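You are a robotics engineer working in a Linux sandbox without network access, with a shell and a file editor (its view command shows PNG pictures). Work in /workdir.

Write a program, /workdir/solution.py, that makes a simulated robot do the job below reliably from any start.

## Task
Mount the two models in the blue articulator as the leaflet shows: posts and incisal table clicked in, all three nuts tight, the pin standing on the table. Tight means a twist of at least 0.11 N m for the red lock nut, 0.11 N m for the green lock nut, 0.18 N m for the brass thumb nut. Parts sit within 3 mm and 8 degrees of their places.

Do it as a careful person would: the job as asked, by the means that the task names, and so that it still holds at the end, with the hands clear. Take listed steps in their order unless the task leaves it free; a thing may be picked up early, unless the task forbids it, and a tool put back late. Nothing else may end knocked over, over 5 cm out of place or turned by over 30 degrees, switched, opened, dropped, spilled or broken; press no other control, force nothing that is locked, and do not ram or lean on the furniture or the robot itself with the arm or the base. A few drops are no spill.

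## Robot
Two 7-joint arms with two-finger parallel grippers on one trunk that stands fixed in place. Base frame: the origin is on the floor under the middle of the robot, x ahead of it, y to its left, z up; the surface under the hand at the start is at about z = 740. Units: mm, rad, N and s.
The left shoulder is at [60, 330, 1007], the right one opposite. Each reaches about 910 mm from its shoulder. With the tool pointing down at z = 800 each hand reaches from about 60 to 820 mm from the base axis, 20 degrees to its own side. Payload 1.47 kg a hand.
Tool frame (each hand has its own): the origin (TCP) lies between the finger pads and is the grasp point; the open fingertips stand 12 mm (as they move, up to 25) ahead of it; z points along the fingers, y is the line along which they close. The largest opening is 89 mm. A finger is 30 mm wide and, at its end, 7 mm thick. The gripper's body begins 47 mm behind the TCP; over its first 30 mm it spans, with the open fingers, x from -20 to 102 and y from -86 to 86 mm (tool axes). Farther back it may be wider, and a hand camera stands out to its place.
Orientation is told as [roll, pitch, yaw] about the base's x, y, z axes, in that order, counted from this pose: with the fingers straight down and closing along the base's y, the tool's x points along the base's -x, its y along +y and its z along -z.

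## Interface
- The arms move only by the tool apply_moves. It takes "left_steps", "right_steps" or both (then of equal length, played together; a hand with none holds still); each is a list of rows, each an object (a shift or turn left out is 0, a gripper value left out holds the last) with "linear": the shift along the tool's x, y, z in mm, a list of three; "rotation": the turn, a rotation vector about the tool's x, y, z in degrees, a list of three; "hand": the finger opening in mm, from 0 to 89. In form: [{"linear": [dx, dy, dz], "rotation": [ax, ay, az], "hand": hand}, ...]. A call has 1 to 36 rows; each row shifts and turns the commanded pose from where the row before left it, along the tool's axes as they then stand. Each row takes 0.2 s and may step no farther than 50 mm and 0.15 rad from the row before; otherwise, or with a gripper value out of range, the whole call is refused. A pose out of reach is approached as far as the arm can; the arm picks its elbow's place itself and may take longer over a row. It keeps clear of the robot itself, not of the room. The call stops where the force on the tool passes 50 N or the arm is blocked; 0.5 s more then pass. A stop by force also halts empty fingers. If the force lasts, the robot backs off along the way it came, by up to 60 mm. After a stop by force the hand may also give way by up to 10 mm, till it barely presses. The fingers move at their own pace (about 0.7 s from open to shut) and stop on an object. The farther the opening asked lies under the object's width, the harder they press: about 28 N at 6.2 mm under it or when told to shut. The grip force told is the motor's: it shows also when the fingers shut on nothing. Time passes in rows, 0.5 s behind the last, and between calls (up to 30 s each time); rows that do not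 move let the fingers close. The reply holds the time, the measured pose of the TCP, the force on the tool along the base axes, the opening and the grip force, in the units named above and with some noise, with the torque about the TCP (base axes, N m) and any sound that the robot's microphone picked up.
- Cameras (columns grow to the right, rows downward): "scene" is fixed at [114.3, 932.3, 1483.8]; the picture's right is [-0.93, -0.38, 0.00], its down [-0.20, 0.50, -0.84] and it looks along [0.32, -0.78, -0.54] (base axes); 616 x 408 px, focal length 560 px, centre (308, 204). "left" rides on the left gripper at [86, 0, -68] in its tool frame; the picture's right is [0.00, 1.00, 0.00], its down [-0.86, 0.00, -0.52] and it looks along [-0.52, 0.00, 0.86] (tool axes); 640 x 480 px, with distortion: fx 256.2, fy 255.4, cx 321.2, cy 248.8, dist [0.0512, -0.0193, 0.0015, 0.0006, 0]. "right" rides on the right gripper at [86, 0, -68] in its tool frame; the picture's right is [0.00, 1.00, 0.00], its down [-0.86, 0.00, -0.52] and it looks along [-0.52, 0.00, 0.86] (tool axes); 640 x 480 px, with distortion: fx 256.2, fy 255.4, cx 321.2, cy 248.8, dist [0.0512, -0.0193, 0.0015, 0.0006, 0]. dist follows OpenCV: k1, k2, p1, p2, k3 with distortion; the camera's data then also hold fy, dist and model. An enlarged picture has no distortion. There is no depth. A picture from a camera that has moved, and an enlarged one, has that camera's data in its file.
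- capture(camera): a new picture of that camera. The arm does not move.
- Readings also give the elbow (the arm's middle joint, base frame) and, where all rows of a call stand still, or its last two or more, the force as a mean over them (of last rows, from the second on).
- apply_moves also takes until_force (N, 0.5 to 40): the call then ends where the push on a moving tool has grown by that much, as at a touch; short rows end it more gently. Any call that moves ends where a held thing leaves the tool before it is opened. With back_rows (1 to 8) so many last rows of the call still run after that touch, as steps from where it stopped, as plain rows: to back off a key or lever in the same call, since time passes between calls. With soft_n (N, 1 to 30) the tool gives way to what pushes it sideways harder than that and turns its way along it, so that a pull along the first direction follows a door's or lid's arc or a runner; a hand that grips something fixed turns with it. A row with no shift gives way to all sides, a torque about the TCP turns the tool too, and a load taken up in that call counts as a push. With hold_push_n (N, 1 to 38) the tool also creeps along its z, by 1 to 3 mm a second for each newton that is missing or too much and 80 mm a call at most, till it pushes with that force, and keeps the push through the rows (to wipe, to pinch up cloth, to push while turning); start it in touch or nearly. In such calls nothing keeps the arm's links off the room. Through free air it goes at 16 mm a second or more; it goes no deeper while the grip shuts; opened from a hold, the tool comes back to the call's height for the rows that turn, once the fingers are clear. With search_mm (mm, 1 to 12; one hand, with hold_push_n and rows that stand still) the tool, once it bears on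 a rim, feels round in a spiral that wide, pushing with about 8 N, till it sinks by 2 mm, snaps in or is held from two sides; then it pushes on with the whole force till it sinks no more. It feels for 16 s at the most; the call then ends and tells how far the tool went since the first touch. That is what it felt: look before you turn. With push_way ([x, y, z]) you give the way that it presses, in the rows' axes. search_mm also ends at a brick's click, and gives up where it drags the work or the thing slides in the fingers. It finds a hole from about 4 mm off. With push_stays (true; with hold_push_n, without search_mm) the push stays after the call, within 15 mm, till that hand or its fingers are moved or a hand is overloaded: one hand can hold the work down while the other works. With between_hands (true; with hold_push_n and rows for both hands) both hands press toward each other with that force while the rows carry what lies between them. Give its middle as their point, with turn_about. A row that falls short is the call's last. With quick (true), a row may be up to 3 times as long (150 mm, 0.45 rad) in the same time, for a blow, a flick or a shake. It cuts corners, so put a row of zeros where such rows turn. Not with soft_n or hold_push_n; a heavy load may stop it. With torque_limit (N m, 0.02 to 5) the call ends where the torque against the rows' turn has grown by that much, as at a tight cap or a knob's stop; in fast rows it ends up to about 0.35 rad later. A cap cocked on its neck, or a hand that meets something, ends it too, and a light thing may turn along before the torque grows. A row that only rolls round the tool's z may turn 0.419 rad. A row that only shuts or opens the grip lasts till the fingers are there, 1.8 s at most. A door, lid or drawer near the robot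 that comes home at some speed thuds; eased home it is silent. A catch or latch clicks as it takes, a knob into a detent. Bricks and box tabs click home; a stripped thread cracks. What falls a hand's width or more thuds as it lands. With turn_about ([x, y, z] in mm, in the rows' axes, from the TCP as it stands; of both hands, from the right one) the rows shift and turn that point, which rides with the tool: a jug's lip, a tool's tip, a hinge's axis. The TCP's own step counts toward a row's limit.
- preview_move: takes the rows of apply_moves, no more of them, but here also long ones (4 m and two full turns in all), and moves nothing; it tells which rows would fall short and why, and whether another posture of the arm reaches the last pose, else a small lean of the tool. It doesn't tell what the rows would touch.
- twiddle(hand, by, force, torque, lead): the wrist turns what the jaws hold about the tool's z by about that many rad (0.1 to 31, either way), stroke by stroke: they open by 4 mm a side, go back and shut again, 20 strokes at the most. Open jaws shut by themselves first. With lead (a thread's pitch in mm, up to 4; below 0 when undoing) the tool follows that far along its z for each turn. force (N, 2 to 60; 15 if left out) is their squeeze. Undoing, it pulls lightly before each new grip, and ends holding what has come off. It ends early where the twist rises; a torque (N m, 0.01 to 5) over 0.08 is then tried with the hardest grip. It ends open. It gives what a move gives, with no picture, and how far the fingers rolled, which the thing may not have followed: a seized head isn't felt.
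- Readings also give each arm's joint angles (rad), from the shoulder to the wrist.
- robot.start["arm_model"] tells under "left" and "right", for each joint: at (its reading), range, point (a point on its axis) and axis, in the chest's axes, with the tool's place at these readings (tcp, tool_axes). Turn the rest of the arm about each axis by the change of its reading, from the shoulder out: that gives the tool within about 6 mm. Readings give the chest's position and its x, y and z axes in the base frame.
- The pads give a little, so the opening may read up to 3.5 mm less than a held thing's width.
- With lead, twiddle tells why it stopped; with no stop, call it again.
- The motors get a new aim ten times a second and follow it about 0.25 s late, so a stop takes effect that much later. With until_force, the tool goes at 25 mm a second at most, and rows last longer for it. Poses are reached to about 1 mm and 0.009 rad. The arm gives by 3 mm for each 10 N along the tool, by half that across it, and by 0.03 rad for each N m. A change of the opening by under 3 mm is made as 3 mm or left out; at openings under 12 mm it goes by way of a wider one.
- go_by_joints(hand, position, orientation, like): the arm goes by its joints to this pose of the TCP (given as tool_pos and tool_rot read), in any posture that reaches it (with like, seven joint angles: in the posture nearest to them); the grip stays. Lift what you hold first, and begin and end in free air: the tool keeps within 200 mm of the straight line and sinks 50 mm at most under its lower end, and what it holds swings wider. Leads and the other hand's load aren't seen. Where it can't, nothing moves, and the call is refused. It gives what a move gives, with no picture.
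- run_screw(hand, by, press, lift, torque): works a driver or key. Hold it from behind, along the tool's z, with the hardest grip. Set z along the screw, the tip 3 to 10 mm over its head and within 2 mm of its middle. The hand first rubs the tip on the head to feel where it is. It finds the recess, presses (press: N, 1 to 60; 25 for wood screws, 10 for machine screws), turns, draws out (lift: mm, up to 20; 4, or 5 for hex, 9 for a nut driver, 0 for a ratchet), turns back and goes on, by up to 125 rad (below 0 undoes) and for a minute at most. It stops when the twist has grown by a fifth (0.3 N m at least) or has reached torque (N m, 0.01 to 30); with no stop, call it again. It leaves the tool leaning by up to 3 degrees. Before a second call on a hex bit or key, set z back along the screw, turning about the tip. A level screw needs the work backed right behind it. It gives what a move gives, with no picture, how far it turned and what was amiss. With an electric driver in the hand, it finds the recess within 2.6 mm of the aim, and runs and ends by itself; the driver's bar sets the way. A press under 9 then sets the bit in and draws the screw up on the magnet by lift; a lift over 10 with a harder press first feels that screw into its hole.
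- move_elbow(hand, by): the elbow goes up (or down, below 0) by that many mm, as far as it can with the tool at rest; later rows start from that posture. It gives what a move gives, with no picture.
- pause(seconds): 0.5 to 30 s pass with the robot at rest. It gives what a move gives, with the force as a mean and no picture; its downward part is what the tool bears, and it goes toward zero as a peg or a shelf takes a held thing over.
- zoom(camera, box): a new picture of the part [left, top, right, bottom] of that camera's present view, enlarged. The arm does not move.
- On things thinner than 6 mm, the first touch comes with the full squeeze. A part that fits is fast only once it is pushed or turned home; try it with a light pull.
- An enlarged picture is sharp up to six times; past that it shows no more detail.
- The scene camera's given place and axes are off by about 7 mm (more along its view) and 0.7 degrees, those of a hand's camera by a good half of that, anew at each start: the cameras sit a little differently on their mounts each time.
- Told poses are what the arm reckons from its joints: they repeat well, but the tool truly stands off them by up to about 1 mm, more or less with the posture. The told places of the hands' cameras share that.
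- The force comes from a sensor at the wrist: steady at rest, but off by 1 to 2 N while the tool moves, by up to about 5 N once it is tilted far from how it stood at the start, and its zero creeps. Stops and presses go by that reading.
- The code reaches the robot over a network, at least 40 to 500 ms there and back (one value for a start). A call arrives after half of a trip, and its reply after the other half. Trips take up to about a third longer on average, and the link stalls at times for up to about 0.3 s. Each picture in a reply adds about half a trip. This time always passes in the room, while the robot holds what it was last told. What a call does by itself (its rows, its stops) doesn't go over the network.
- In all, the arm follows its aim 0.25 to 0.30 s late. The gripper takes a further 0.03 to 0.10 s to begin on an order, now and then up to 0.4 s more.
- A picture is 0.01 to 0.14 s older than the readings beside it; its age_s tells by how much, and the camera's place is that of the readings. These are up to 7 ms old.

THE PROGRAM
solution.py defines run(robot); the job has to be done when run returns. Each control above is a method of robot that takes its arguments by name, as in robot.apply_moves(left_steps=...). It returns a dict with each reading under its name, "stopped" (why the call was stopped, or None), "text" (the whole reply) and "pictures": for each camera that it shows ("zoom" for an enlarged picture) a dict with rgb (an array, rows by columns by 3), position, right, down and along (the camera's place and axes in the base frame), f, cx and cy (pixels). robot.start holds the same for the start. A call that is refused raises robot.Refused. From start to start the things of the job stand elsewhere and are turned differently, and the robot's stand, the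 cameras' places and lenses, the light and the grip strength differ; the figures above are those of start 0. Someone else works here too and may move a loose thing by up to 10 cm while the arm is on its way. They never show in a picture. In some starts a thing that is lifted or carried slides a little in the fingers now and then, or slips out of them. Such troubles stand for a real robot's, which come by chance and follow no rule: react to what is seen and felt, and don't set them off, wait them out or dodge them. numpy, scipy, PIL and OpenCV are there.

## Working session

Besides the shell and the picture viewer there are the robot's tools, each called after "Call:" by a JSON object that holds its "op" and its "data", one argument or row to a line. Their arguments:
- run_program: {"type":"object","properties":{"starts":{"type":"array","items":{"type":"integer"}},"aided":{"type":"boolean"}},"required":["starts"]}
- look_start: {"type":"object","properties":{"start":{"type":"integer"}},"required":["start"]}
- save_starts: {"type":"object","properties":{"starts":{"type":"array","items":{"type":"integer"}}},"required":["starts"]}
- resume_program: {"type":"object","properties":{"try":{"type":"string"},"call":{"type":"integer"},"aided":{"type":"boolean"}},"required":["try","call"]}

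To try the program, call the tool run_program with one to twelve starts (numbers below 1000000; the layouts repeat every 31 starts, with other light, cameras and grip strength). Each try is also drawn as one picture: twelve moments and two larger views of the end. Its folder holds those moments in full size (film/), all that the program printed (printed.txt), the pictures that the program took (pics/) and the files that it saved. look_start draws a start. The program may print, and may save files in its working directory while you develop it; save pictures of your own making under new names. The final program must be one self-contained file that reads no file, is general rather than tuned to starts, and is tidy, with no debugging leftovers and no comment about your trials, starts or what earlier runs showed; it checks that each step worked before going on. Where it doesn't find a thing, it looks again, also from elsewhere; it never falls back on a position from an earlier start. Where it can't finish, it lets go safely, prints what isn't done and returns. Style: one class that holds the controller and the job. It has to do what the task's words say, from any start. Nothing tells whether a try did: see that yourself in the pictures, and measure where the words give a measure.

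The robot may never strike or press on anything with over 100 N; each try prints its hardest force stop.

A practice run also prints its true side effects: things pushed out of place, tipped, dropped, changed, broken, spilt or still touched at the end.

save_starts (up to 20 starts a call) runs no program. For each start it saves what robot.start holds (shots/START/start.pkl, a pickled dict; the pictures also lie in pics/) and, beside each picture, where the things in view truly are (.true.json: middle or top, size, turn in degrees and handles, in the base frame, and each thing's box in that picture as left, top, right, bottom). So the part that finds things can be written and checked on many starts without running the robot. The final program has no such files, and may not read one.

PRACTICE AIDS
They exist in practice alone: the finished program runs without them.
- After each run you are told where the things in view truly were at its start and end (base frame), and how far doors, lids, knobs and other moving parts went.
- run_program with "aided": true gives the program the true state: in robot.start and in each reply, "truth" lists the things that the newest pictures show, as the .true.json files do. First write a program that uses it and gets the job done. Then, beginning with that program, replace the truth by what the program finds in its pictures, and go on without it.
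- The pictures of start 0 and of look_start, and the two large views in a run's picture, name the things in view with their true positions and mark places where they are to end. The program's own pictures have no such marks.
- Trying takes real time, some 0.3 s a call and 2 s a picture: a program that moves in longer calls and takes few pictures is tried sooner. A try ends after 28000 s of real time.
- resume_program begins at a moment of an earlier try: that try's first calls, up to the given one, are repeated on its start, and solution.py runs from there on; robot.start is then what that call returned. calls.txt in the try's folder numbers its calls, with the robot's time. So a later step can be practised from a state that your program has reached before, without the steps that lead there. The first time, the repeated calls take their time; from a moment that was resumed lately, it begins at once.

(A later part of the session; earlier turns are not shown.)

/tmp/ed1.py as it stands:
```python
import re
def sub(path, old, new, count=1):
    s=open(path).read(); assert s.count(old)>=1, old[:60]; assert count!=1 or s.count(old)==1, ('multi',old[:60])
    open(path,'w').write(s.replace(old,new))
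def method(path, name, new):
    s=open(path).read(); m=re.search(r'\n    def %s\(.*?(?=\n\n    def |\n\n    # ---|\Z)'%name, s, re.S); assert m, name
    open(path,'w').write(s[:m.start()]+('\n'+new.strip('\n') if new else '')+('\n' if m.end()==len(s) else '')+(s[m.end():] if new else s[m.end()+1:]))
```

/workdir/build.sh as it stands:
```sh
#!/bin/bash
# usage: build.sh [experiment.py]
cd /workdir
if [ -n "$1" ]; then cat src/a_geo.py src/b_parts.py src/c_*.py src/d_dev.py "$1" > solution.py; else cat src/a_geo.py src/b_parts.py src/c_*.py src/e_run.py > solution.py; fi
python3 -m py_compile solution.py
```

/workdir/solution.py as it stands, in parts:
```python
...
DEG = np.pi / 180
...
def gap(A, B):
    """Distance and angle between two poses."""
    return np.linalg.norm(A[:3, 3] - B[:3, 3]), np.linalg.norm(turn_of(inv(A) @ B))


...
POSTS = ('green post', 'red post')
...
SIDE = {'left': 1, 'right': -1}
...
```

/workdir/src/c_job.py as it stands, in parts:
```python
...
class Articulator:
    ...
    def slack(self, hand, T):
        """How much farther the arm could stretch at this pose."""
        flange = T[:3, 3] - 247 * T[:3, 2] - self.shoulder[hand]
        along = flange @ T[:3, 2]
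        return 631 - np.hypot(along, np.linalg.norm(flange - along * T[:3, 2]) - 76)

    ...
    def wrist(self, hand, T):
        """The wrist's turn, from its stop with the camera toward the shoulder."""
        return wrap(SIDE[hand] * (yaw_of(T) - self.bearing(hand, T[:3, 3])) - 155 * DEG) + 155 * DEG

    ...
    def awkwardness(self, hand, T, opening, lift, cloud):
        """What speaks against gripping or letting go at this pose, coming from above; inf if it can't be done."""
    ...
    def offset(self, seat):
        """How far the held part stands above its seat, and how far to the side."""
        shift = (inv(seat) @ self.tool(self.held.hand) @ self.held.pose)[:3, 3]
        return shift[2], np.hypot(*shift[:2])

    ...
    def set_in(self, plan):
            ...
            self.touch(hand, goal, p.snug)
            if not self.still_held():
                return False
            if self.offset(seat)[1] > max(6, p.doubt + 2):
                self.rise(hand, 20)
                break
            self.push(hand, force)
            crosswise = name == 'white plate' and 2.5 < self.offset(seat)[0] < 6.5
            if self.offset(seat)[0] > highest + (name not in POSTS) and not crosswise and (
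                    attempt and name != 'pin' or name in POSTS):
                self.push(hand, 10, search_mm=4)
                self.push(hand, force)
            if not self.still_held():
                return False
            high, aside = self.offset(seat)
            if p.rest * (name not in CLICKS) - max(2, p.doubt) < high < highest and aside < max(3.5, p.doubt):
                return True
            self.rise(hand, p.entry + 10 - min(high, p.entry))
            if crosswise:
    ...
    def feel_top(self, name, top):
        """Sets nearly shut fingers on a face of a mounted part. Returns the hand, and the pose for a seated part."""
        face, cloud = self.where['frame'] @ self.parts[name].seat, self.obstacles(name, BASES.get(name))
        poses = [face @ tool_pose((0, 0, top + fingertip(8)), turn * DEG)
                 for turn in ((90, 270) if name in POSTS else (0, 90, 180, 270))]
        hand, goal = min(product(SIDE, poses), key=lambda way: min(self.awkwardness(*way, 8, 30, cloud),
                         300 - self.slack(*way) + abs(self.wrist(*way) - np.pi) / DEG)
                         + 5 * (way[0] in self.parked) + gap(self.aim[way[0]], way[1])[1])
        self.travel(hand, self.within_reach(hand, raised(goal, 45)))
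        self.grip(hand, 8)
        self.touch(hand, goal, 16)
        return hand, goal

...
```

Call:
{"op": "run_program", "data": {
  "starts": [57,47,48,49,50,51,52,53,56,58,85,86],
  "aided": true
}}

```text
start 57: the program ran to its end; ended at 1468 s after 589 calls; force stops 0; side effects: none; picture: runs/042_start57/film.png
truly, at the start (base frame, mm): articulator frame middle [621.0, -3.0, 750.0], turned -84.0 degrees; incisal pin middle [661.0, 129.0, 789.0], turned -111.0 degrees; black mounting plate middle [765.0, 43.0, 746.0], turned -17.0 degrees; white mounting plate middle [550.0, 149.0, 755.0], turned -174.0 degrees; yellow lower model middle [458.0, 194.0, 752.0], turned 126.0 degrees; purple bite record middle [432.0, -178.0, 744.0], turned -167.0 degrees; green upper model middle [426.0, -58.0, 754.0], turned -12.0 degrees; upper arm middle [621.0, -228.0, 748.0], turned 94.0 degrees; red post middle [681.0, 171.0, 793.0], turned -111.0 degrees; red lock nut middle [699.0, -133.0, 747.0], turned -80.0 degrees; green post middle [700.0, 219.0, 793.0], turned -111.0 degrees; green lock nut middle [688.0, -347.0, 747.0], turned 135.0 degrees; incisal table middle [557.0, -131.0, 747.0], turned -176.0 degrees; brass thumb nut middle [376.0, -308.0, 747.0], turned 46.0 degrees; premolar die middle [569.0, -384.0, 763.0], turned -90.0 degrees; three-tooth segment middle [569.0, -419.0, 765.0], turned -90.0 degrees
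truly, at the end (base frame, mm): articulator frame middle [612.0, -3.0, 750.0], turned -86.0 degrees; incisal pin middle [555.0, -8.0, 810.0], turned -56.0 degrees; black mounting plate middle [618.0, -3.0, 758.0], turned 94.0 degrees; white mounting plate middle [617.0, -3.0, 824.0], turned -91.0 degrees; yellow lower model middle [617.0, -3.0, 772.0], turned -87.0 degrees; purple bite record middle [614.0, -4.0, 784.0], turned -89.0 degrees; green upper model middle [617.0, -4.0, 800.0], turned -91.0 degrees; upper arm middle [609.0, -4.0, 825.0], turned -86.0 degrees; red post middle [668.0, 47.0, 791.0], turned -86.0 degrees; red lock nut middle [675.0, 47.0, 833.0], turned -106.0 degrees; green post middle [674.0, -45.0, 791.0], turned -86.0 degrees; green lock nut middle [681.0, -45.0, 833.0], turned -11.0 degrees; incisal table middle [556.0, -7.0, 760.0], turned 94.0 degrees; brass thumb nut middle [617.0, -3.0, 832.0], turned 40.0 degrees; left incisor segment middle [569.0, -486.0, 765.0], turned -90.0 degrees; bridge die middle [569.0, -452.0, 763.0], turned -90.0 degrees
All parts are mounted.
t=1467.7 real=1851 calls=589; #78 shift [-10.   0.] []; #290 search green post; #439 aside red nut

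start 47: the program ran to its end; ended at 1409 s after 564 calls; force stops 0; side effects: none; picture: runs/042_start47/film.png
truly, at the start (base frame, mm): articulator frame middle [589.0, -160.0, 750.0], turned -114.0 degrees; incisal pin middle [762.0, -8.0, 789.0], turned -90.0 degrees; black mounting plate middle [374.0, -1.0, 746.0], turned 174.0 degrees; white mounting plate middle [669.0, 136.0, 755.0], turned -95.0 degrees; yellow lower model middle [526.0, 166.0, 752.0], turned -88.0 degrees; purple bite record middle [410.0, -305.0, 744.0], turned -138.0 degrees; green upper model middle [606.0, -18.0, 754.0], turned -158.0 degrees; upper arm middle [697.0, -383.0, 748.0], turned 121.0 degrees; red post middle [765.0, 39.0, 793.0], turned -90.0 degrees; red lock nut middle [463.0, -201.0, 747.0], turned -171.0 degrees; green post middle [765.0, 91.0, 793.0], turned -90.0 degrees; green lock nut middle [495.0, -354.0, 747.0], turned 59.0 degrees; incisal table middle [748.0, -103.0, 747.0], turned -138.0 degrees; brass thumb nut middle [720.0, -175.0, 747.0], turned 136.0 degrees; small steel ring middle [549.0, 245.0, 767.0], turned -90.0 degrees; premolar die middle [569.0, -484.0, 763.0], turned -90.0 degrees
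truly, at the end (base frame, mm): articulator frame middle [590.0, -160.0, 750.0], turned -115.0 degrees; incisal pin middle [539.0, -137.0, 810.0], turned -85.0 degrees; black mounting plate middle [596.0, -163.0, 758.0], turned -115.0 degrees; white mounting plate middle [595.0, -163.0, 824.0], turned 60.0 degrees; yellow lower model middle [595.0, -163.0, 772.0], turned -116.0 degrees; purple bite record middle [592.0, -161.0, 784.0], turned -118.0 degrees; green upper model middle [594.0, -163.0, 800.0], turned -119.0 degrees; upper arm middle [588.0, -159.0, 825.0], turned -115.0 degrees; red post middle [663.0, -143.0, 791.0], turned -115.0 degrees; red lock nut middle [670.0, -146.0, 833.0], turned -42.0 degrees; green post middle [625.0, -227.0, 791.0], turned -115.0 degrees; green lock nut middle [631.0, -230.0, 833.0], turned 10.0 degrees; incisal table middle [539.0, -137.0, 760.0], turned -116.0 degrees; brass thumb nut middle [595.0, -163.0, 832.0], turned 156.0 degrees; three-tooth segment middle [570.0, -518.0, 765.0], turned -90.0 degrees; bridge die middle [569.0, -552.0, 763.0], turned -90.0 degrees
All parts are mounted.
t=1408.9 real=1726 calls=564; #141 aside lower model; #237 aside white plate

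start 48: the program ran to its end; ended at 1390 s after 581 calls; force stops 0; side effects: none; picture: runs/042_start48/film.png
truly, at the start (base frame, mm): articulator frame middle [564.0, 6.0, 750.0], turned -94.0 degrees; incisal pin middle [668.0, 170.0, 789.0], turned -76.0 degrees; black mounting plate middle [546.0, 212.0, 746.0], turned 55.0 degrees; white mounting plate middle [785.0, 289.0, 755.0], turned -34.0 degrees; yellow lower model middle [361.0, 231.0, 752.0], turned -63.0 degrees; purple bite record middle [397.0, 24.0, 744.0], turned 167.0 degrees; green upper model middle [374.0, -62.0, 754.0], turned -5.0 degrees; upper arm middle [647.0, -175.0, 748.0], turned -11.0 degrees; red post middle [659.0, 216.0, 793.0], turned -76.0 degrees; red lock nut middle [473.0, 224.0, 747.0], turned 136.0 degrees; green post middle [647.0, 266.0, 793.0], turned -76.0 degrees; green lock nut middle [548.0, -204.0, 747.0], turned -4.0 degrees; incisal table middle [450.0, -87.0, 747.0], turned 57.0 degrees; brass thumb nut middle [455.0, -238.0, 747.0], turned -27.0 degrees; small steel ring middle [499.0, 395.0, 767.0], turned -90.0 degrees; yellow silicone ring middle [584.0, 395.0, 767.0], turned -90.0 degrees
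truly, at the end (base frame, mm): articulator frame middle [565.0, 5.0, 750.0], turned -94.0 degrees; incisal pin middle [509.0, 10.0, 810.0], turned -33.0 degrees; black mounting plate middle [571.0, 4.0, 758.0], turned -94.0 degrees; white mounting plate middle [571.0, 5.0, 824.0], turned -97.0 degrees; yellow lower model middle [570.0, 5.0, 772.0], turned -96.0 degrees; purple bite record middle [567.0, 5.0, 784.0], turned -97.0 degrees; green upper model middle [570.0, 4.0, 800.0], turned -98.0 degrees; upper arm middle [563.0, 5.0, 825.0], turned -95.0 degrees; red post middle [627.0, 47.0, 791.0], turned -94.0 degrees; red lock nut middle [635.0, 46.0, 833.0], turned 137.0 degrees; green post middle [621.0, -45.0, 791.0], turned -94.0 degrees; green lock nut middle [628.0, -45.0, 833.0], turned 72.0 degrees; incisal table middle [509.0, 9.0, 760.0], turned 87.0 degrees; brass thumb nut middle [571.0, 5.0, 832.0], turned -123.0 degrees; large steel ring middle [499.0, 475.0, 767.0], turned -90.0 degrees; left incisor segment middle [519.0, -436.0, 765.0], turned -90.0 degrees
All parts are mounted.
t=1390.3 real=1747 calls=581; #106 pick failed incisal table; #111 survey ['incisal table']; #114 pick failed incisal table; #161 held lower model 0.52 1mm 7deg; #253 aside white plate

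start 49: the program ran to its end; ended at 1503 s after 598 calls; force stops 0; side effects: none; picture: runs/042_start49/film.png
truly, at the start (base frame, mm): articulator frame middle [483.0, -54.0, 750.0], turned 168.0 degrees; incisal pin middle [739.0, 68.0, 789.0], turned -97.0 degrees; black mounting plate middle [683.0, -192.0, 746.0], turned 42.0 degrees; white mounting plate middle [463.0, 162.0, 755.0], turned -152.0 degrees; yellow lower model middle [607.0, 187.0, 752.0], turned -38.0 degrees; purple bite record middle [385.0, -370.0, 744.0], turned 73.0 degrees; green upper model middle [673.0, -75.0, 754.0], turned -175.0 degrees; upper arm middle [611.0, -314.0, 748.0], turned 85.0 degrees; red post middle [747.0, 114.0, 793.0], turned -97.0 degrees; red lock nut middle [543.0, -194.0, 747.0], turned 54.0 degrees; green post middle [754.0, 166.0, 793.0], turned -97.0 degrees; green lock nut middle [731.0, -289.0, 747.0], turned 178.0 degrees; incisal table middle [476.0, -187.0, 747.0], turned -58.0 degrees; brass thumb nut middle [606.0, -109.0, 747.0], turned -79.0 degrees; small steel ring middle [549.0, 295.0, 767.0], turned -90.0 degrees; yellow silicone ring middle [634.0, 295.0, 767.0], turned -90.0 degrees
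truly, at the end (base frame, mm): articulator frame middle [482.0, -54.0, 750.0], turned 168.0 degrees; incisal pin middle [494.0, 0.0, 810.0], turned -163.0 degrees; black mounting plate middle [481.0, -60.0, 758.0], turned -12.0 degrees; white mounting plate middle [481.0, -60.0, 824.0], turned 163.0 degrees; yellow lower model middle [481.0, -60.0, 772.0], turned 167.0 degrees; purple bite record middle [482.0, -57.0, 784.0], turned 166.0 degrees; green upper model middle [481.0, -60.0, 800.0], turned 163.0 degrees; upper arm middle [482.0, -52.0, 825.0], turned 168.0 degrees; red post middle [515.0, -122.0, 791.0], turned 168.0 degrees; red lock nut middle [513.0, -129.0, 833.0], turned 128.0 degrees; green post middle [425.0, -103.0, 791.0], turned 168.0 degrees; green lock nut middle [423.0, -110.0, 833.0], turned 112.0 degrees; incisal table middle [493.0, 0.0, 760.0], turned 78.0 degrees; brass thumb nut middle [481.0, -60.0, 832.0], turned -12.0 degrees; left incisor segment middle [570.0, -536.0, 765.0], turned -90.0 degrees; bridge die middle [569.0, -502.0, 763.0], turned -90.0 degrees
All parts are mounted.
t=1502.5 real=1894 calls=598; #171 pick failed bite record; #174 survey ['bite record']; #178 pick failed bite record; #189 held bite record 0.53 4mm 1deg; #369 fly short 252 mm; #391 hunt upper arm True lean 0; #391 set_in failed upper arm; #580 held pin 0.83 4mm 2deg

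start 50: the program ran to its end; ended at 1654 s after 581 calls; force stops 0; side effects: none; picture: runs/042_start50/film.png
truly, at the start (base frame, mm): articulator frame middle [621.0, -56.0, 750.0], turned -105.0 degrees; incisal pin middle [749.0, 112.0, 789.0], turned -78.0 degrees; black mounting plate middle [561.0, 94.0, 746.0], turned 29.0 degrees; white mounting plate middle [437.0, 161.0, 755.0], turned -83.0 degrees; yellow lower model middle [588.0, 196.0, 752.0], turned -27.0 degrees; purple bite record middle [435.0, -206.0, 744.0], turned 113.0 degrees; green upper model middle [460.0, 25.0, 754.0], turned 173.0 degrees; upper arm middle [693.0, -287.0, 748.0], turned -94.0 degrees; red post middle [742.0, 158.0, 793.0], turned -78.0 degrees; red lock nut middle [651.0, 119.0, 747.0], turned -159.0 degrees; green post middle [732.0, 209.0, 793.0], turned -78.0 degrees; green lock nut middle [357.0, -219.0, 747.0], turned 32.0 degrees; incisal table middle [778.0, -14.0, 747.0], turned -28.0 degrees; brass thumb nut middle [715.0, -175.0, 747.0], turned -69.0 degrees; small steel ring middle [549.0, 295.0, 767.0], turned -90.0 degrees; large steel ring middle [549.0, 375.0, 767.0], turned -90.0 degrees
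truly, at the end (base frame, mm): articulator frame middle [604.0, -65.0, 750.0], turned -105.0 degrees; incisal pin middle [550.0, -50.0, 810.0], turned -76.0 degrees; black mounting plate middle [610.0, -67.0, 758.0], turned 74.0 degrees; white mounting plate middle [610.0, -68.0, 824.0], turned 69.0 degrees; yellow lower model middle [609.0, -67.0, 772.0], turned -107.0 degrees; purple bite record middle [606.0, -66.0, 784.0], turned -109.0 degrees; green upper model middle [609.0, -68.0, 800.0], turned -110.0 degrees; upper arm middle [602.0, -65.0, 825.0], turned -106.0 degrees; red post middle [673.0, -36.0, 791.0], turned -105.0 degrees; red lock nut middle [680.0, -38.0, 833.0], turned 33.0 degrees; green post middle [649.0, -125.0, 791.0], turned -106.0 degrees; green lock nut middle [656.0, -127.0, 833.0], turned -45.0 degrees; brass thumb nut middle [610.0, -68.0, 832.0], turned -64.0 degrees; left incisor segment middle [570.0, -536.0, 765.0], turned -90.0 degrees; bridge die middle [569.0, -502.0, 763.0], turned -90.0 degrees; three-tooth segment middle [570.0, -468.0, 765.0], turned -90.0 degrees
All parts are mounted.
t=1653.8 real=1983 calls=581; #71 shift [-20. -10.] []; #108 aside incisal table; #233 held upper model 0.67 3mm 7deg; #443 aside red nut

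start 51: the program ran to its end; ended at 1404 s after 529 calls; force stops 0; side effects: none; picture: runs/042_start51/film.png
truly, at the start (base frame, mm): articulator frame middle [572.0, -67.0, 750.0], turned -84.0 degrees; incisal pin middle [712.0, 98.0, 789.0], turned -79.0 degrees; black mounting plate middle [535.0, 230.0, 746.0], turned -87.0 degrees; white mounting plate middle [326.0, 25.0, 755.0], turned -37.0 degrees; yellow lower model middle [548.0, 115.0, 752.0], turned 82.0 degrees; purple bite record middle [396.0, -114.0, 744.0], turned -27.0 degrees; green upper model middle [474.0, -302.0, 754.0], turned -27.0 degrees; upper arm middle [659.0, -267.0, 748.0], turned 150.0 degrees; red post middle [706.0, 144.0, 793.0], turned -79.0 degrees; red lock nut middle [650.0, 39.0, 747.0], turned 81.0 degrees; green post middle [695.0, 195.0, 793.0], turned -79.0 degrees; green lock nut middle [660.0, -404.0, 747.0], turned 5.0 degrees; incisal table middle [453.0, -40.0, 747.0], turned 57.0 degrees; brass thumb nut middle [711.0, -68.0, 747.0], turned -82.0 degrees; small steel ring middle [499.0, 295.0, 767.0], turned -90.0 degrees; yellow silicone ring middle [584.0, 295.0, 767.0], turned -90.0 degrees
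truly, at the end (base frame, mm): articulator frame middle [571.0, -67.0, 750.0], turned -85.0 degrees; incisal pin middle [516.0, -70.0, 810.0], turned 5.0 degrees; black mounting plate middle [578.0, -67.0, 758.0], turned -86.0 degrees; white mounting plate middle [578.0, -66.0, 824.0], turned -91.0 degrees; yellow lower model middle [577.0, -67.0, 772.0], turned -87.0 degrees; purple bite record middle [574.0, -67.0, 784.0], turned -88.0 degrees; green upper model middle [577.0, -66.0, 800.0], turned -90.0 degrees; upper arm middle [569.0, -67.0, 825.0], turned -86.0 degrees; red post middle [627.0, -16.0, 791.0], turned -85.0 degrees; red lock nut middle [634.0, -16.0, 833.0], turned 116.0 degrees; green post middle [634.0, -108.0, 791.0], turned -85.0 degrees; green lock nut middle [642.0, -107.0, 833.0], turned 133.0 degrees; incisal table middle [516.0, -72.0, 760.0], turned 5.0 degrees; left incisor segment middle [520.0, -536.0, 765.0], turned -90.0 degrees; bridge die middle [519.0, -502.0, 763.0], turned -90.0 degrees; three-tooth segment middle [520.0, -468.0, 765.0], turned -90.0 degrees
All parts are mounted.
t=1404.2 real=1835 calls=529; #249 search green post

start 52: the program ran to its end; ended at 1324 s after 526 calls; force stops 0; side effects: none; picture: runs/042_start52/film.png
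truly, at the start (base frame, mm): articulator frame middle [569.0, -23.0, 750.0], turned -80.0 degrees; incisal pin middle [668.0, 118.0, 789.0], turned -111.0 degrees; black mounting plate middle [386.0, 228.0, 746.0], turned -78.0 degrees; white mounting plate middle [565.0, 234.0, 755.0], turned -176.0 degrees; yellow lower model middle [359.0, -83.0, 752.0], turned 90.0 degrees; purple bite record middle [404.0, -214.0, 744.0], turned -80.0 degrees; green upper model middle [710.0, -73.0, 754.0], turned -115.0 degrees; upper arm middle [554.0, -195.0, 748.0], turned -81.0 degrees; red post middle [688.0, 161.0, 793.0], turned -111.0 degrees; red lock nut middle [528.0, 102.0, 747.0], turned -124.0 degrees; green post middle [707.0, 209.0, 793.0], turned -111.0 degrees; green lock nut middle [367.0, 4.0, 747.0], turned -37.0 degrees; incisal table middle [506.0, 196.0, 747.0], turned 79.0 degrees; brass thumb nut middle [453.0, -315.0, 747.0], turned -144.0 degrees; small steel ring middle [499.0, 345.0, 767.0], turned -90.0 degrees; yellow silicone ring middle [584.0, 345.0, 767.0], turned -90.0 degrees
truly, at the end (base frame, mm): articulator frame middle [569.0, -22.0, 750.0], turned -80.0 degrees; incisal pin middle [515.0, -32.0, 810.0], turned 160.0 degrees; black mounting plate middle [576.0, -22.0, 758.0], turned 99.0 degrees; white mounting plate middle [576.0, -22.0, 824.0], turned 95.0 degrees; yellow lower model middle [575.0, -22.0, 772.0], turned -81.0 degrees; purple bite record middle [572.0, -22.0, 784.0], turned -83.0 degrees; green upper model middle [575.0, -21.0, 800.0], turned -85.0 degrees; upper arm middle [568.0, -23.0, 825.0], turned -80.0 degrees; red post middle [620.0, 33.0, 791.0], turned -81.0 degrees; red lock nut middle [627.0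, 34.0, 833.0], turned 155.0 degrees; green post middle [636.0, -58.0, 791.0], turned -79.0 degrees; green lock nut middle [643.0, -56.0, 833.0], turned 68.0 degrees; incisal table middle [515.0, -32.0, 760.0], turned 9.0 degrees; left incisor segment middle [520.0, -486.0, 765.0], turned -90.0 degrees; bridge die middle [519.0, -452.0, 763.0], turned -90.0 degrees; large steel ring middle [499.0, 425.0, 767.0], turned -90.0 degrees
All parts are mounted.
t=1324.4 real=1724 calls=526;

start 53: the program ran to its end; ended at 1404 s after 552 calls; force stops 0; side effects: none; picture: runs/042_start53/film.png
truly, at the start (base frame, mm): articulator frame middle [586.0, -41.0, 750.0], turned -91.0 degrees; incisal pin middle [744.0, 97.0, 789.0], turned -77.0 degrees; black mounting plate middle [639.0, 118.0, 746.0], turned 9.0 degrees; white mounting plate middle [493.0, 97.0, 755.0], turned -42.0 degrees; yellow lower model middle [744.0, -9.0, 752.0], turned -50.0 degrees; purple bite record middle [374.0, -177.0, 744.0], turned 93.0 degrees; green upper model middle [473.0, -190.0, 754.0], turned 138.0 degrees; upper arm middle [665.0, -282.0, 748.0], turned -89.0 degrees; red post middle [736.0, 143.0, 793.0], turned -77.0 degrees; red lock nut middle [655.0, -164.0, 747.0], turned -92.0 degrees; green post middle [724.0, 194.0, 793.0], turned -77.0 degrees; green lock nut middle [705.0, -168.0, 747.0], turned -150.0 degrees; incisal table middle [638.0, -383.0, 747.0], turned -4.0 degrees; brass thumb nut middle [764.0, -203.0, 747.0], turned -92.0 degrees; blue sprue base middle [549.0, 645.0, 751.0], turned -90.0 degrees; large steel ring middle [549.0, 375.0, 767.0], turned -90.0 degrees
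truly, at the end (base frame, mm): articulator frame middle [587.0, -39.0, 750.0], turned -91.0 degrees; incisal pin middle [532.0, -37.0, 810.0], turned -61.0 degrees; black mounting plate middle [593.0, -40.0, 758.0], turned 88.0 degrees; white mounting plate middle [593.0, -40.0, 824.0], turned -97.0 degrees; yellow lower model middle [593.0, -40.0, 772.0], turned -93.0 degrees; upper arm middle [585.0, -39.0, 825.0], turned -92.0 degrees; red post middle [647.0, 6.0, 791.0], turned -91.0 degrees; red lock nut middle [655.0, 5.0, 833.0], turned -64.0 degrees; green post middle [646.0, -86.0, 791.0], turned -91.0 degrees; green lock nut middle [653.0, -87.0, 833.0], turned 154.0 degrees; brass thumb nut middle [593.0, -40.0, 832.0], turned -137.0 degrees; left incisor segment middle [570.0, -536.0, 765.0], turned -90.0 degrees; bridge die middle [569.0, -502.0, 763.0], turned -90.0 degrees; three-tooth segment middle [570.0, -468.0, 765.0], turned -90.0 degrees; die rack middle [569.0, -485.0, 749.0], turned -90.0 degrees; premolar die middle [569.0, -434.0, 763.0], turned -90.0 degrees
All parts are mounted.
t=1403.8 real=1887 calls=552; #137 aside lower model; #458 aside brass nut

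start 56: the program ran to its end; ended at 1478 s after 575 calls; force stops 0; side effects: none; picture: runs/042_start56/film.png
truly, at the start (base frame, mm): articulator frame middle [487.0, -94.0, 750.0], turned 93.0 degrees; incisal pin middle [713.0, -31.0, 789.0], turned -71.0 degrees; black mounting plate middle [590.0, 130.0, 746.0], turned 167.0 degrees; white mounting plate middle [501.0, 57.0, 755.0], turned 173.0 degrees; yellow lower model middle [616.0, -138.0, 752.0], turned 63.0 degrees; purple bite record middle [447.0, -277.0, 744.0], turned -94.0 degrees; green upper model middle [861.0, 157.0, 754.0], turned -160.0 degrees; upper arm middle [573.0, -277.0, 748.0], turned -114.0 degrees; red post middle [700.0, 14.0, 793.0], turned -71.0 degrees; red lock nut middle [699.0, -151.0, 747.0], turned -5.0 degrees; green post middle [683.0, 63.0, 793.0], turned -71.0 degrees; green lock nut middle [472.0, -425.0, 747.0], turned 95.0 degrees; incisal table middle [615.0, 2.0, 747.0], turned -139.0 degrees; brass thumb nut middle [347.0, -185.0, 747.0], turned 48.0 degrees; yellow silicone ring middle [584.0, 245.0, 767.0], turned -90.0 degrees; small steel ring middle [499.0, 245.0, 767.0], turned -90.0 degrees
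truly, at the end (base frame, mm): articulator frame middle [486.0, -94.0, 750.0], turned 91.0 degrees; incisal pin middle [543.0, -92.0, 810.0], turned -119.0 degrees; black mounting plate middle [480.0, -94.0, 758.0], turned 90.0 degrees; white mounting plate middle [480.0, -93.0, 824.0], turned -94.0 degrees; yellow lower model middle [481.0, -94.0, 772.0], turned 88.0 degrees; purple bite record middle [484.0, -93.0, 784.0], turned 87.0 degrees; green upper model middle [481.0, -93.0, 800.0], turned 85.0 degrees; upper arm middle [489.0, -93.0, 825.0], turned 91.0 degrees; red post middle [427.0, -141.0, 791.0], turned 91.0 degrees; red lock nut middle [420.0, -141.0, 833.0], turned -154.0 degrees; green post middle [426.0, -49.0, 791.0], turned 91.0 degrees; green lock nut middle [419.0, -49.0, 833.0], turned -23.0 degrees; incisal table middle [542.0, -93.0, 760.0], turned -90.0 degrees; brass thumb nut middle [480.0, -93.0, 832.0], turned 122.0 degrees; three-tooth segment middle [520.0, -518.0, 765.0], turned -90.0 degrees; bridge die middle [519.0, -552.0, 763.0], turned -90.0 degrees
All parts are mounted.
t=1478.4 real=1819 calls=575; #190 aside upper model

start 58: the program ran to its end; ended at 1510 s after 535 calls; force stops 0; side effects: none; picture: runs/042_start58/film.png
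truly, at the start (base frame, mm): articulator frame middle [563.0, -44.0, 750.0], turned -90.0 degrees; incisal pin middle [684.0, 127.0, 789.0], turned -88.0 degrees; black mounting plate middle [688.0, 8.0, 746.0], turned -32.0 degrees; white mounting plate middle [330.0, 94.0, 755.0], turned -81.0 degrees; yellow lower model middle [578.0, 252.0, 752.0], turned 146.0 degrees; purple bite record middle [530.0, -193.0, 744.0], turned 106.0 degrees; green upper model middle [545.0, 137.0, 754.0], turned -179.0 degrees; upper arm middle [679.0, -254.0, 748.0], turned -63.0 degrees; red post middle [686.0, 174.0, 793.0], turned -88.0 degrees; red lock nut middle [691.0, -86.0, 747.0], turned 16.0 degrees; green post middle [684.0, 226.0, 793.0], turned -88.0 degrees; green lock nut middle [644.0, -142.0, 747.0], turned -63.0 degrees; incisal table middle [472.0, 81.0, 747.0], turned 134.0 degrees; brass thumb nut middle [440.0, -69.0, 747.0], turned -90.0 degrees; small steel ring middle [499.0, 345.0, 767.0], turned -90.0 degrees; yellow silicone ring middle [584.0, 345.0, 767.0], turned -90.0 degrees
truly, at the end (base frame, mm): articulator frame middle [564.0, -43.0, 750.0], turned -90.0 degrees; incisal pin middle [509.0, -43.0, 810.0], turned -90.0 degrees; black mounting plate middle [571.0, -44.0, 758.0], turned -90.0 degrees; white mounting plate middle [571.0, -44.0, 824.0], turned -95.0 degrees; yellow lower model middle [569.0, -44.0, 772.0], turned -91.0 degrees; purple bite record middle [567.0, -44.0, 784.0], turned -93.0 degrees; green upper model middle [570.0, -44.0, 800.0], turned -95.0 degrees; upper arm middle [562.0, -44.0, 825.0], turned -91.0 degrees; red post middle [623.0, 2.0, 791.0], turned -90.0 degrees; red lock nut middle [631.0, 2.0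, 833.0], turned -40.0 degrees; green post middle [623.0, -90.0, 791.0], turned -90.0 degrees; green lock nut middle [631.0, -90.0, 833.0], turned -62.0 degrees; incisal table middle [508.0, -44.0, 760.0], turned 180.0 degrees; brass thumb nut middle [571.0, -44.0, 832.0], turned 18.0 degrees; left incisor segment middle [520.0, -486.0, 765.0], turned -90.0 degrees; bridge die middle [519.0, -452.0, 763.0], turned -90.0 degrees
All parts are mounted.
t=1509.9 real=1807 calls=535;

start 85: the program ran to its end; ended at 1463 s after 601 calls; force stops 0; side effects: none; picture: runs/042_start85/film.png
truly, at the start (base frame, mm): articulator frame middle [629.0, -172.0, 750.0], turned -97.0 degrees; incisal pin middle [761.0, -18.0, 789.0], turned -89.0 degrees; black mounting plate middle [425.0, -118.0, 746.0], turned 128.0 degrees; white mounting plate middle [734.0, 172.0, 755.0], turned 13.0 degrees; yellow lower model middle [603.0, 139.0, 752.0], turned 60.0 degrees; purple bite record middle [495.0, -428.0, 744.0], turned -10.0 degrees; green upper model middle [602.0, 41.0, 754.0], turned 179.0 degrees; upper arm middle [720.0, -356.0, 748.0], turned 175.0 degrees; red post middle [763.0, 29.0, 793.0], turned -89.0 degrees; red lock nut middle [500.0, -80.0, 747.0], turned 163.0 degrees; green post middle [762.0, 81.0, 793.0], turned -89.0 degrees; green lock nut middle [756.0, -168.0, 747.0], turned -72.0 degrees; incisal table middle [458.0, -231.0, 747.0], turned -164.0 degrees; brass thumb nut middle [587.0, -299.0, 747.0], turned 61.0 degrees; small steel ring middle [549.0, 245.0, 767.0], turned -90.0 degrees; large steel ring middle [549.0, 325.0, 767.0], turned -90.0 degrees
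truly, at the end (base frame, mm): articulator frame middle [631.0, -171.0, 750.0], turned -99.0 degrees; incisal pin middle [576.0, -161.0, 810.0], turned -128.0 degrees; black mounting plate middle [637.0, -172.0, 758.0], turned 80.0 degrees; white mounting plate middle [637.0, -172.0, 824.0], turned -104.0 degrees; yellow lower model middle [636.0, -172.0, 772.0], turned -100.0 degrees; purple bite record middle [633.0, -171.0, 784.0], turned -101.0 degrees; green upper model middle [636.0, -172.0, 800.0], turned -104.0 degrees; upper arm middle [629.0, -170.0, 825.0], turned -99.0 degrees; red post middle [696.0, -135.0, 791.0], turned -99.0 degrees; red lock nut middle [703.0, -136.0, 833.0], turned 98.0 degrees; green post middle [683.0, -226.0, 791.0], turned -99.0 degrees; green lock nut middle [690.0, -227.0, 833.0], turned -140.0 degrees; incisal table middle [576.0, -163.0, 760.0], turned 82.0 degrees; brass thumb nut middle [637.0, -172.0, 832.0], turned 73.0 degrees; three-tooth segment middle [570.0, -518.0, 765.0], turned -90.0 degrees; bridge die middle [569.0, -552.0, 763.0], turned -90.0 degrees
All parts are mounted.
t=1463.1 real=1976 calls=601; #142 aside lower model; #259 aside white plate; #410 aside green nut

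start 86: the program ran to its end; ended at 1475 s after 565 calls; force stops 0; side effects: none; picture: runs/042_start86/film.png
truly, at the start (base frame, mm): articulator frame middle [538.0, -3.0, 750.0], turned -99.0 degrees; incisal pin middle [690.0, 106.0, 789.0], turned -97.0 degrees; black mounting plate middle [701.0, -103.0, 746.0], turned -38.0 degrees; white mounting plate middle [343.0, 59.0, 755.0], turned -24.0 degrees; yellow lower model middle [352.0, -26.0, 752.0], turned 97.0 degrees; purple bite record middle [426.0, -206.0, 744.0], turned -143.0 degrees; green upper model middle [569.0, 150.0, 754.0], turned -35.0 degrees; upper arm middle [601.0, -240.0, 748.0], turned -79.0 degrees; red post middle [698.0, 152.0, 793.0], turned -97.0 degrees; red lock nut middle [411.0, 126.0, 747.0], turned -56.0 degrees; green post middle [704.0, 204.0, 793.0], turned -97.0 degrees; green lock nut middle [441.0, -332.0, 747.0], turned -60.0 degrees; incisal table middle [554.0, -134.0, 747.0], turned -154.0 degrees; brass thumb nut middle [474.0, 101.0, 747.0], turned 73.0 degrees; small steel ring middle [499.0, 345.0, 767.0], turned -90.0 degrees; premolar die middle [519.0, -384.0, 763.0], turned -90.0 degrees
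truly, at the end (base frame, mm): articulator frame middle [539.0, -3.0, 750.0], turned -100.0 degrees; incisal pin middle [484.0, 6.0, 810.0], turned -39.0 degrees; black mounting plate middle [545.0, -5.0, 758.0], turned -101.0 degrees; white mounting plate middle [545.0, -5.0, 824.0], turned -105.0 degrees; yellow lower model middle [544.0, -5.0, 772.0], turned -102.0 degrees; purple bite record middle [541.0, -4.0, 784.0], turned -104.0 degrees; green upper model middle [544.0, -5.0, 800.0], turned -105.0 degrees; upper arm middle [536.0, -4.0, 825.0], turned -100.0 degrees; red post middle [606.0, 32.0, 791.0], turned -100.0 degrees; red lock nut middle [613.0, 31.0, 833.0], turned 54.0 degrees; green post middle [590.0, -59.0, 791.0], turned -100.0 degrees; incisal table middle [485.0, 7.0, 760.0], turned -100.0 degrees; brass thumb nut middle [545.0, -5.0, 832.0], turned 49.0 degrees; left incisor segment middle [520.0, -486.0, 765.0], turned -90.0 degrees; bridge die middle [519.0, -452.0, 763.0], turned -90.0 degrees; large steel ring middle [499.0, 425.0, 767.0], turned -90.0 degrees
All parts are mounted.
t=1475.3 real=1797 calls=565; #79 pick failed black plate; #82 survey ['black plate']; #85 pick failed black plate; #234 fly short 124 mm; #261 hunt white plate True lean 0; #261 set_in failed white plate; #261 review
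```

```bash
cd /workdir; cp -r src src_v6; cat dev/ends.py; python3 dev/ends.py 42 2>&1 | cut -c1-250
```

```text
import sys,glob,pickle
sys.path.insert(0,'/workdir')
from solution import *
P=make_parts()
for r in sys.argv[1:]:
  for d in sorted(glob.glob(f'/workdir/runs/{int(r):03d}_*')):
    n=max(int(f.split('/')[-1][:-4]) for f in glob.glob(d+'/shots/*.pkl')); th=pickle.load(open(f'{d}/shots/{n}.pkl','rb'))['truth']
    W=true_poses(th.values()); out=d.split('start')[1]+':'
    for k in ORDER:
        T=inv(P[k].seat)@inv(W['frame'])@W[k]; a=wrap(yaw_of(T),2*np.pi/P[k].fold)/DEG if P[k].fold else 0
        if np.linalg.norm(T[:3,3])>1.7 or abs(a)>3.5 or k in('upper model','white plate'): out+=f' {k} {T[:3,3].round(1).tolist()} {a:.0f};'
    print(out[:260])
print(th['white mounting plate'])
47: upper model [1.1, -0.6, 0.8] -4; white plate [0.6, -0.7, 0.4] -5;
48: upper model [0.7, -0.4, 0.8] -4; white plate [-0.4, -0.5, 0.4] -3;
49: upper model [-0.2, 0.6, 0.8] -5; white plate [-0.3, -0.4, 0.4] -5;
50: bite record [0.7, -0.5, 0.2] -4; upper model [1.7, 0.1, 0.8] -5; white plate [1.3, 0.1, 0.4] -6;
51: upper model [-0.4, 0.6, 0.8] -5; white plate [-0.4, 0.6, 0.4] -6; pin [-1.8, 0.4, 0.5] 0;
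52: upper model [0.1, 0.6, 0.8] -5; white plate [1.2, 0.4, 0.4] -5;
53: upper model [1.0, -0.5, 0.8] -5; white plate [0.9, -0.5, 0.4] -6;
56: bite record [1.3, -0.7, 0.2] -4; upper model [1.2, -0.5, 0.8] -6; white plate [1.1, -0.5, 0.4] -5; upper arm [0.9, -1.0, 1.0] 0; pin [1.0, -1.5, 0.5] 0;
57: upper model [1.4, -0.6, 0.8] -5; white plate [0.3, -1.5, 0.4] -5; brass nut [0.3, -1.5, 1.0] 0; pin [1.0, -1.7, 0.5] 0;
58: upper model [1.1, 0.5, 0.8] -5; white plate [1.0, 0.5, 0.4] -5;
85: upper model [0.3, -0.4, 0.8] -5; white plate [0.0, -0.4, 0.4] -5;
86: bite record [0.9, -0.6, 0.2] -4; upper model [1.2, -0.2, 0.8] -5; white plate [0.9, -0.2, 0.4] -5; upper arm [1.5, -0.8, 1.0] 0;
{'name': 'white mounting plate', 'centre': [545.0, -5.0, 824.0], 'size': [52.0, 52.0, 30.0], 'yaw': -105.0, 'tilt': 0, 'foot_top_z': [809.0, 839.0]}
```

```bash
cd /workdir && awk '/==== upper arm/{f=1} /==== green nut/{f=0} f' runs/042_start49/log.txt | head -30 | cut -c1-250; echo;  awk '/==== white plate/{f=1} /==== green post/{f=0} f' runs/042_start86/log.txt | head -30 | cut -c1-250; grep -h "search" -A3 -B4 runs/042_start57/log.txt | cut -c1-200 | head -14
```

```text
==== upper arm: call 359 t=635.1
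PICK upper arm right lean 0 hand lean 0 turn 90 cost 6
  #363 measure upper arm 0.69 [ 600.9 -312.9  739.3] rpy[ 0.3  0.  85.5] d=[ 0.3 -0.7 -0.7] err[-1.6  0.4 -0.7] 0
   #369 t=656.0 r  [587.8, -292.2, 900.0] F [-0.3, -0.1, 0.1] w 0.0 | stopped in row 5 (right hand): the held thing left the tool; the commanded pose is now the measured one
!! fly short 252 mm
==== hunt upper arm: call 370 t=657.3
  #389 any way 5 shots 0.60 [ 600.4 -314.8  739. ] rpy[ 0.1 -0.2 85.5] from [ 590. -313.  753.]
!! hunt upper arm True lean 0
  hunted [ 600.4 -314.8  740. ] rpy[ 0.   0.  85.5]  err[-1.1  0.5  0. ] 0 real 41
!! set_in failed upper arm
==== upper arm: call 391 t=703.0
PICK upper arm right lean 0 hand lean 0 turn 90 cost 5
  #393 measure upper arm 0.69 [ 600.2 -314.3  739.2] rpy[ 0.2  0.  85.5] d=[ 0.5  0.3 -0.8] err[-1.3  1.  -0.9] 0
  #400 held upper arm 0.65 change [ 0.3 -0.1 -0.7] rpy[ 0.3 -0.2 -0.1] w=33.9 err[-1.7 -0.  -0.2] 0
  #401 measure frame 0.66 [479.7 -60.7 739.7] rpy[  0.2  -0.1 168.1] d=[ 2.   0.4 -0.3] err[-1.9 -0.3  0.2] 0
  #402 measure white plate 0.00 [480.9 -60.9 808.6] rpy[  0.1   0.1 -11.3] d=[0. 0. 0.] err[-1.1  0.  -0.4] 1
  approach -0.4,-0.4 -0.7,-0.3 -0.5,0.4 -0.5,0.4 0.7,-0.2 -0.2,-0.6 -0.6,0.4 0.4,0.4
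   #411 t=747.3 r  until_force=5 [480.8, -64.3, 843.0] F [0.1, 0.0, 0.3] w 33.9 | stopped in row 10 (right hand): TOUCH; 
  touch [0.5 0.5 0.2] 0.2
  offset [-0.3 -0.7  0.2] rpy[-0.1 -0.2 -0. ] F[0.1 0.  0.3] bias -1.1
   #412 t=750.0 r  hold_push_n=6.9 soft_n=1 [481.0, -64.0, 842.5] F [-0.2, -0.1, 4.9] w 33.9 | 
  offset [-0.5 -0.7 -0.3] rpy[ 0.5 -0.1  0.1] F[-0.2 -0.1  4.9] bias -1.1
  #417 measure frame 0.71 [479.7 -60.5 739.5] rpy[  0.2  -0.1 168.1] d=[-0.  -0.1 -0.5] err[-1.9 -0.1 -0.1] 0
  #418 measure upper arm 0.65 [481.6 -60.5 816.2] rpy[  0.5  -0.1 168. ] d=[-1.8 -0.4 -0.3] err[-1.7 -0.1 -0.9] 0

==== white plate: call 225 t=404.0
PICK white plate left lean 0 hand lean 0 turn 105 cost 3
  #228 measure white plate 0.70 [342.8  59.4 739.8] rpy[-0.  -0.  66.4] d=[ 1.3  0.1 -0.2] err[-0.3  0.4 -0.2] 0
   #234 t=419.9 l  [435.7, 31.3, 842.3] F [0.3, -0.2, -0.1] w 0.0 | stopped in row 6 (left hand): the held thing left the tool; the commanded pose is now the measured one
!! fly short 124 mm
==== hunt white plate: call 235 t=421.3
   #237 t=428.4 l move_elbow by=150 [377.8, 45.5, 917.4] F [0.3, -0.2, 0.1] w 88.8 | left hand out of reach, approached as far as the arm can: row 1 [-1.8  0.3  2.6  2.5 -0.4  0.7 -2.3]
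  #259 any way 5 shots 0.55 [396.6   7.1 740.1] rpy[ 0.1 -0.2 41.9] from [397.   9. 750.]
!! hunt white plate True lean 0
  hunted [396.6   7.1 740. ] rpy[ 0.   0.  41.9]  err[-0.4  0.1  0. ] -1 real 57
!! set_in failed white plate
!! review
  #266 measure frame 0.77 [544.   -4.4 739.8] rpy[  0.1  -0.  -99.2] d=[ 0.8 -0.3 -0.2] err[-0.4 -0.4  0.3] -0
  #267 measure upper model 0.75 [544.6  -4.6 785.8] rpy[ -0.3  -0.1 -99.7] d=[0.1 0.6 0.1] err[-0.3  0.6 -0.2] 0
==== white plate: call 267 t=514.8
PICK white plate right lean 0 hand lean 0 turn 315 cost 3
   #268 t=517.3 r move_elbow by=150 [532.7, -4.1, 914.0] F [-0.4, -0.3, 0.0] w 88.8 | right hand out of reach, approached as far as the arm can: row 1 [-0.1  0.3  0.8  1.9 -0.5  0.8 -2.3]
  #270 measure white plate 0.75 [396.3   6.6 739.8] rpy[ 0.   0.  41.2] d=[-0.6 -0.2 -0.2] err[-0.7 -0.4 -0.2] -2
  #277 held white plate 0.68 change [ 0.2 -0.3 -0.3] rpy[-0.2  0.   2.8] w=52.1 err[ 0.4 -0.5  0.1] 1
  #278 measure frame 0.82 [544.6  -4.5 740. ] rpy[  0.1  -0.  -99.2] d=[0.  0.6 0. ] err[ 0.1 -0.5  0.5] -0
  approach -0.3,0.2 0.7,0.3 -0.3,0.6 0.3,-0.6 -0.3,0.5 0.3,-0.6 -0.2,0.6 -0.1,0.3
   #287 t=547.6 r  until_force=5 [544.7, -5.2, 832.8] F [-0.3, -0.6, 0.5] w 52.1 | stopped in row 9 (right hand): TOUCH; 
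  touch [ 0.1 -0.3 -0.6] 0.1
  offset [ 0.1 -0.3 -0.6] rpy[-0.1 -0.  -0.1] F[-0.3 -0.6  0.5] bias -0.1
   #288 t=550.3 r  hold_push_n=7.9 soft_n=1 [545.3, -4.3, 832.5] F [-1.0, -1.0, 8.6] w 52.1 | 
  offset [ 0.5  0.7 -0.9] rpy[-0.2  0.  -0.1] F[-1.  -1.   8.6] bias -0.1
  #293 measure frame 0.78 [544.4  -4.4 739.7] rpy[  0.1  -0.  -99.2] d=[-0.1 -0.1 -0.3] err[ 0.  -0.3  0.2] -0
  #294 measure white plate 0.83 [545.1  -4.1 808.6] rpy[  0.1   0.1 -10.5] d=[ 0.6  0.3 -0.5] err[ 0.1 -0.2 -0.4] -0
  touch [-0.1 -0.3 17.3] 0.4
  offset [ 0.2 -0.4 17.3] rpy[-0.2  0.1  0.3] F[1.1 0.  0.4] bias -0.2
   #290 t=488.1 l  hold_push_n=7.8 soft_n=1 [670.9, -44.5, 832.2] F [0.0, 0.4, 7.0] w 14.0 | 
  offset [ 0.4 -0.  17.3] rpy[-0.4 -0.1  0.3] F[0.  0.4 7. ] bias -0.2
!! search green post
   #291 t=493.7 l  hold_push_n=9.8 search_mm=4 [672.5, -42.2, 816.5] F [0.7, 0.2, 1.3] w 14.0 | the left tool went since the first touch: [1.7, 2.2, -15.7] / stopped in row 10 (left hand): it sank and
   #292 t=496.3 l  hold_push_n=7.8 soft_n=1 [672.4, -42.4, 816.4] F [0.7, 0.9, 6.8] w 14.0 | 
  offset [-0.3  1.9  1.6] rpy[-0.2 -1.1  0.2] F[0.7 0.9 6.8] bias -0.2
  approach 1.1,-0.5 0.6,-0.3 0.8,-0.3 0.6,-0.0 -0.6,0.3 0.4,0.2 -0.5,-0.2 -0.5,-0.2
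```

```bash
cd /workdir && export OMP_NUM_THREADS=1 && cat > /tmp/e2.py <<'E'
exec(open('/tmp/ed1.py').read())
J='/workdir/src/c_job.py'
sub(J,"""        hand, goal = min(product(SIDE, poses), key=lambda way: min(self.awkwardness(*way, 8, 30, cloud),
                         300 - self.slack(*way) + abs(self.wrist(*way) - np.pi) / DEG)
                         + 5 * (way[0] in self.parked) + gap(self.aim[way[0]], way[1])[1])
""","""
        def cost(hand, T):
            at_a_pinch = 300 - self.slack(hand, T) + abs(self.wrist(hand, T) - np.pi) / DEG
            effort = 5 * (hand in self.parked) + gap(self.aim[hand], T)[1]
            return min(self.awkwardness(hand, T, 8, 30, cloud), at_a_pinch) + effort

        hand, goal = min(product(SIDE, poses), key=lambda way: cost(*way))
""")
sub(J,"""            if self.offset(seat)[0] > highest + (name not in POSTS) and not crosswise and (
                    attempt and name != 'pin' or name in POSTS):
""","""            caught = self.offset(seat)[0] > highest + (name not in POSTS) and not crosswise
            if caught and (attempt and name != 'pin' or name in POSTS):
""")
E
python3 /tmp/e2.py && ./build.sh && awk 'length>122{print FILENAME":"FNR": "length}' solution.py; python3 -m pyflakes solution.py 2>&1 | head; python3 - <<'E'
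import ast,re
s=open('/workdir/solution.py').read(); t=ast.parse(s)
for n in ast.walk(t):
    if isinstance(n,ast.FunctionDef) and len(re.findall(r'\b'+n.name+r'\b',s))<2 and not n.name.startswith('__'): print('unused',n.name)
for n in t.body:
    if isinstance(n,ast.Assign):
        for x in ast.walk(n.targets[0]):
            if isinstance(x,ast.Name) and len(re.findall(r'\b'+x.id+r'\b',s))<2: print('unused',x.id)
print(len(s.splitlines()), [w for w in ('open(','pickle','truth','start0','runs/') if w in s])
E
tail -8 solution.py; cp solution.py solution_v6.py; rm -rf src_v6; cp -r src src_v6
```

```text
python3.13: No module named pyflakes
1687 []
            if self.held:
                self.put_back()
        for hand in SIDE:
            self.park(hand)


def run(robot):
    Articulator(robot).run()
```

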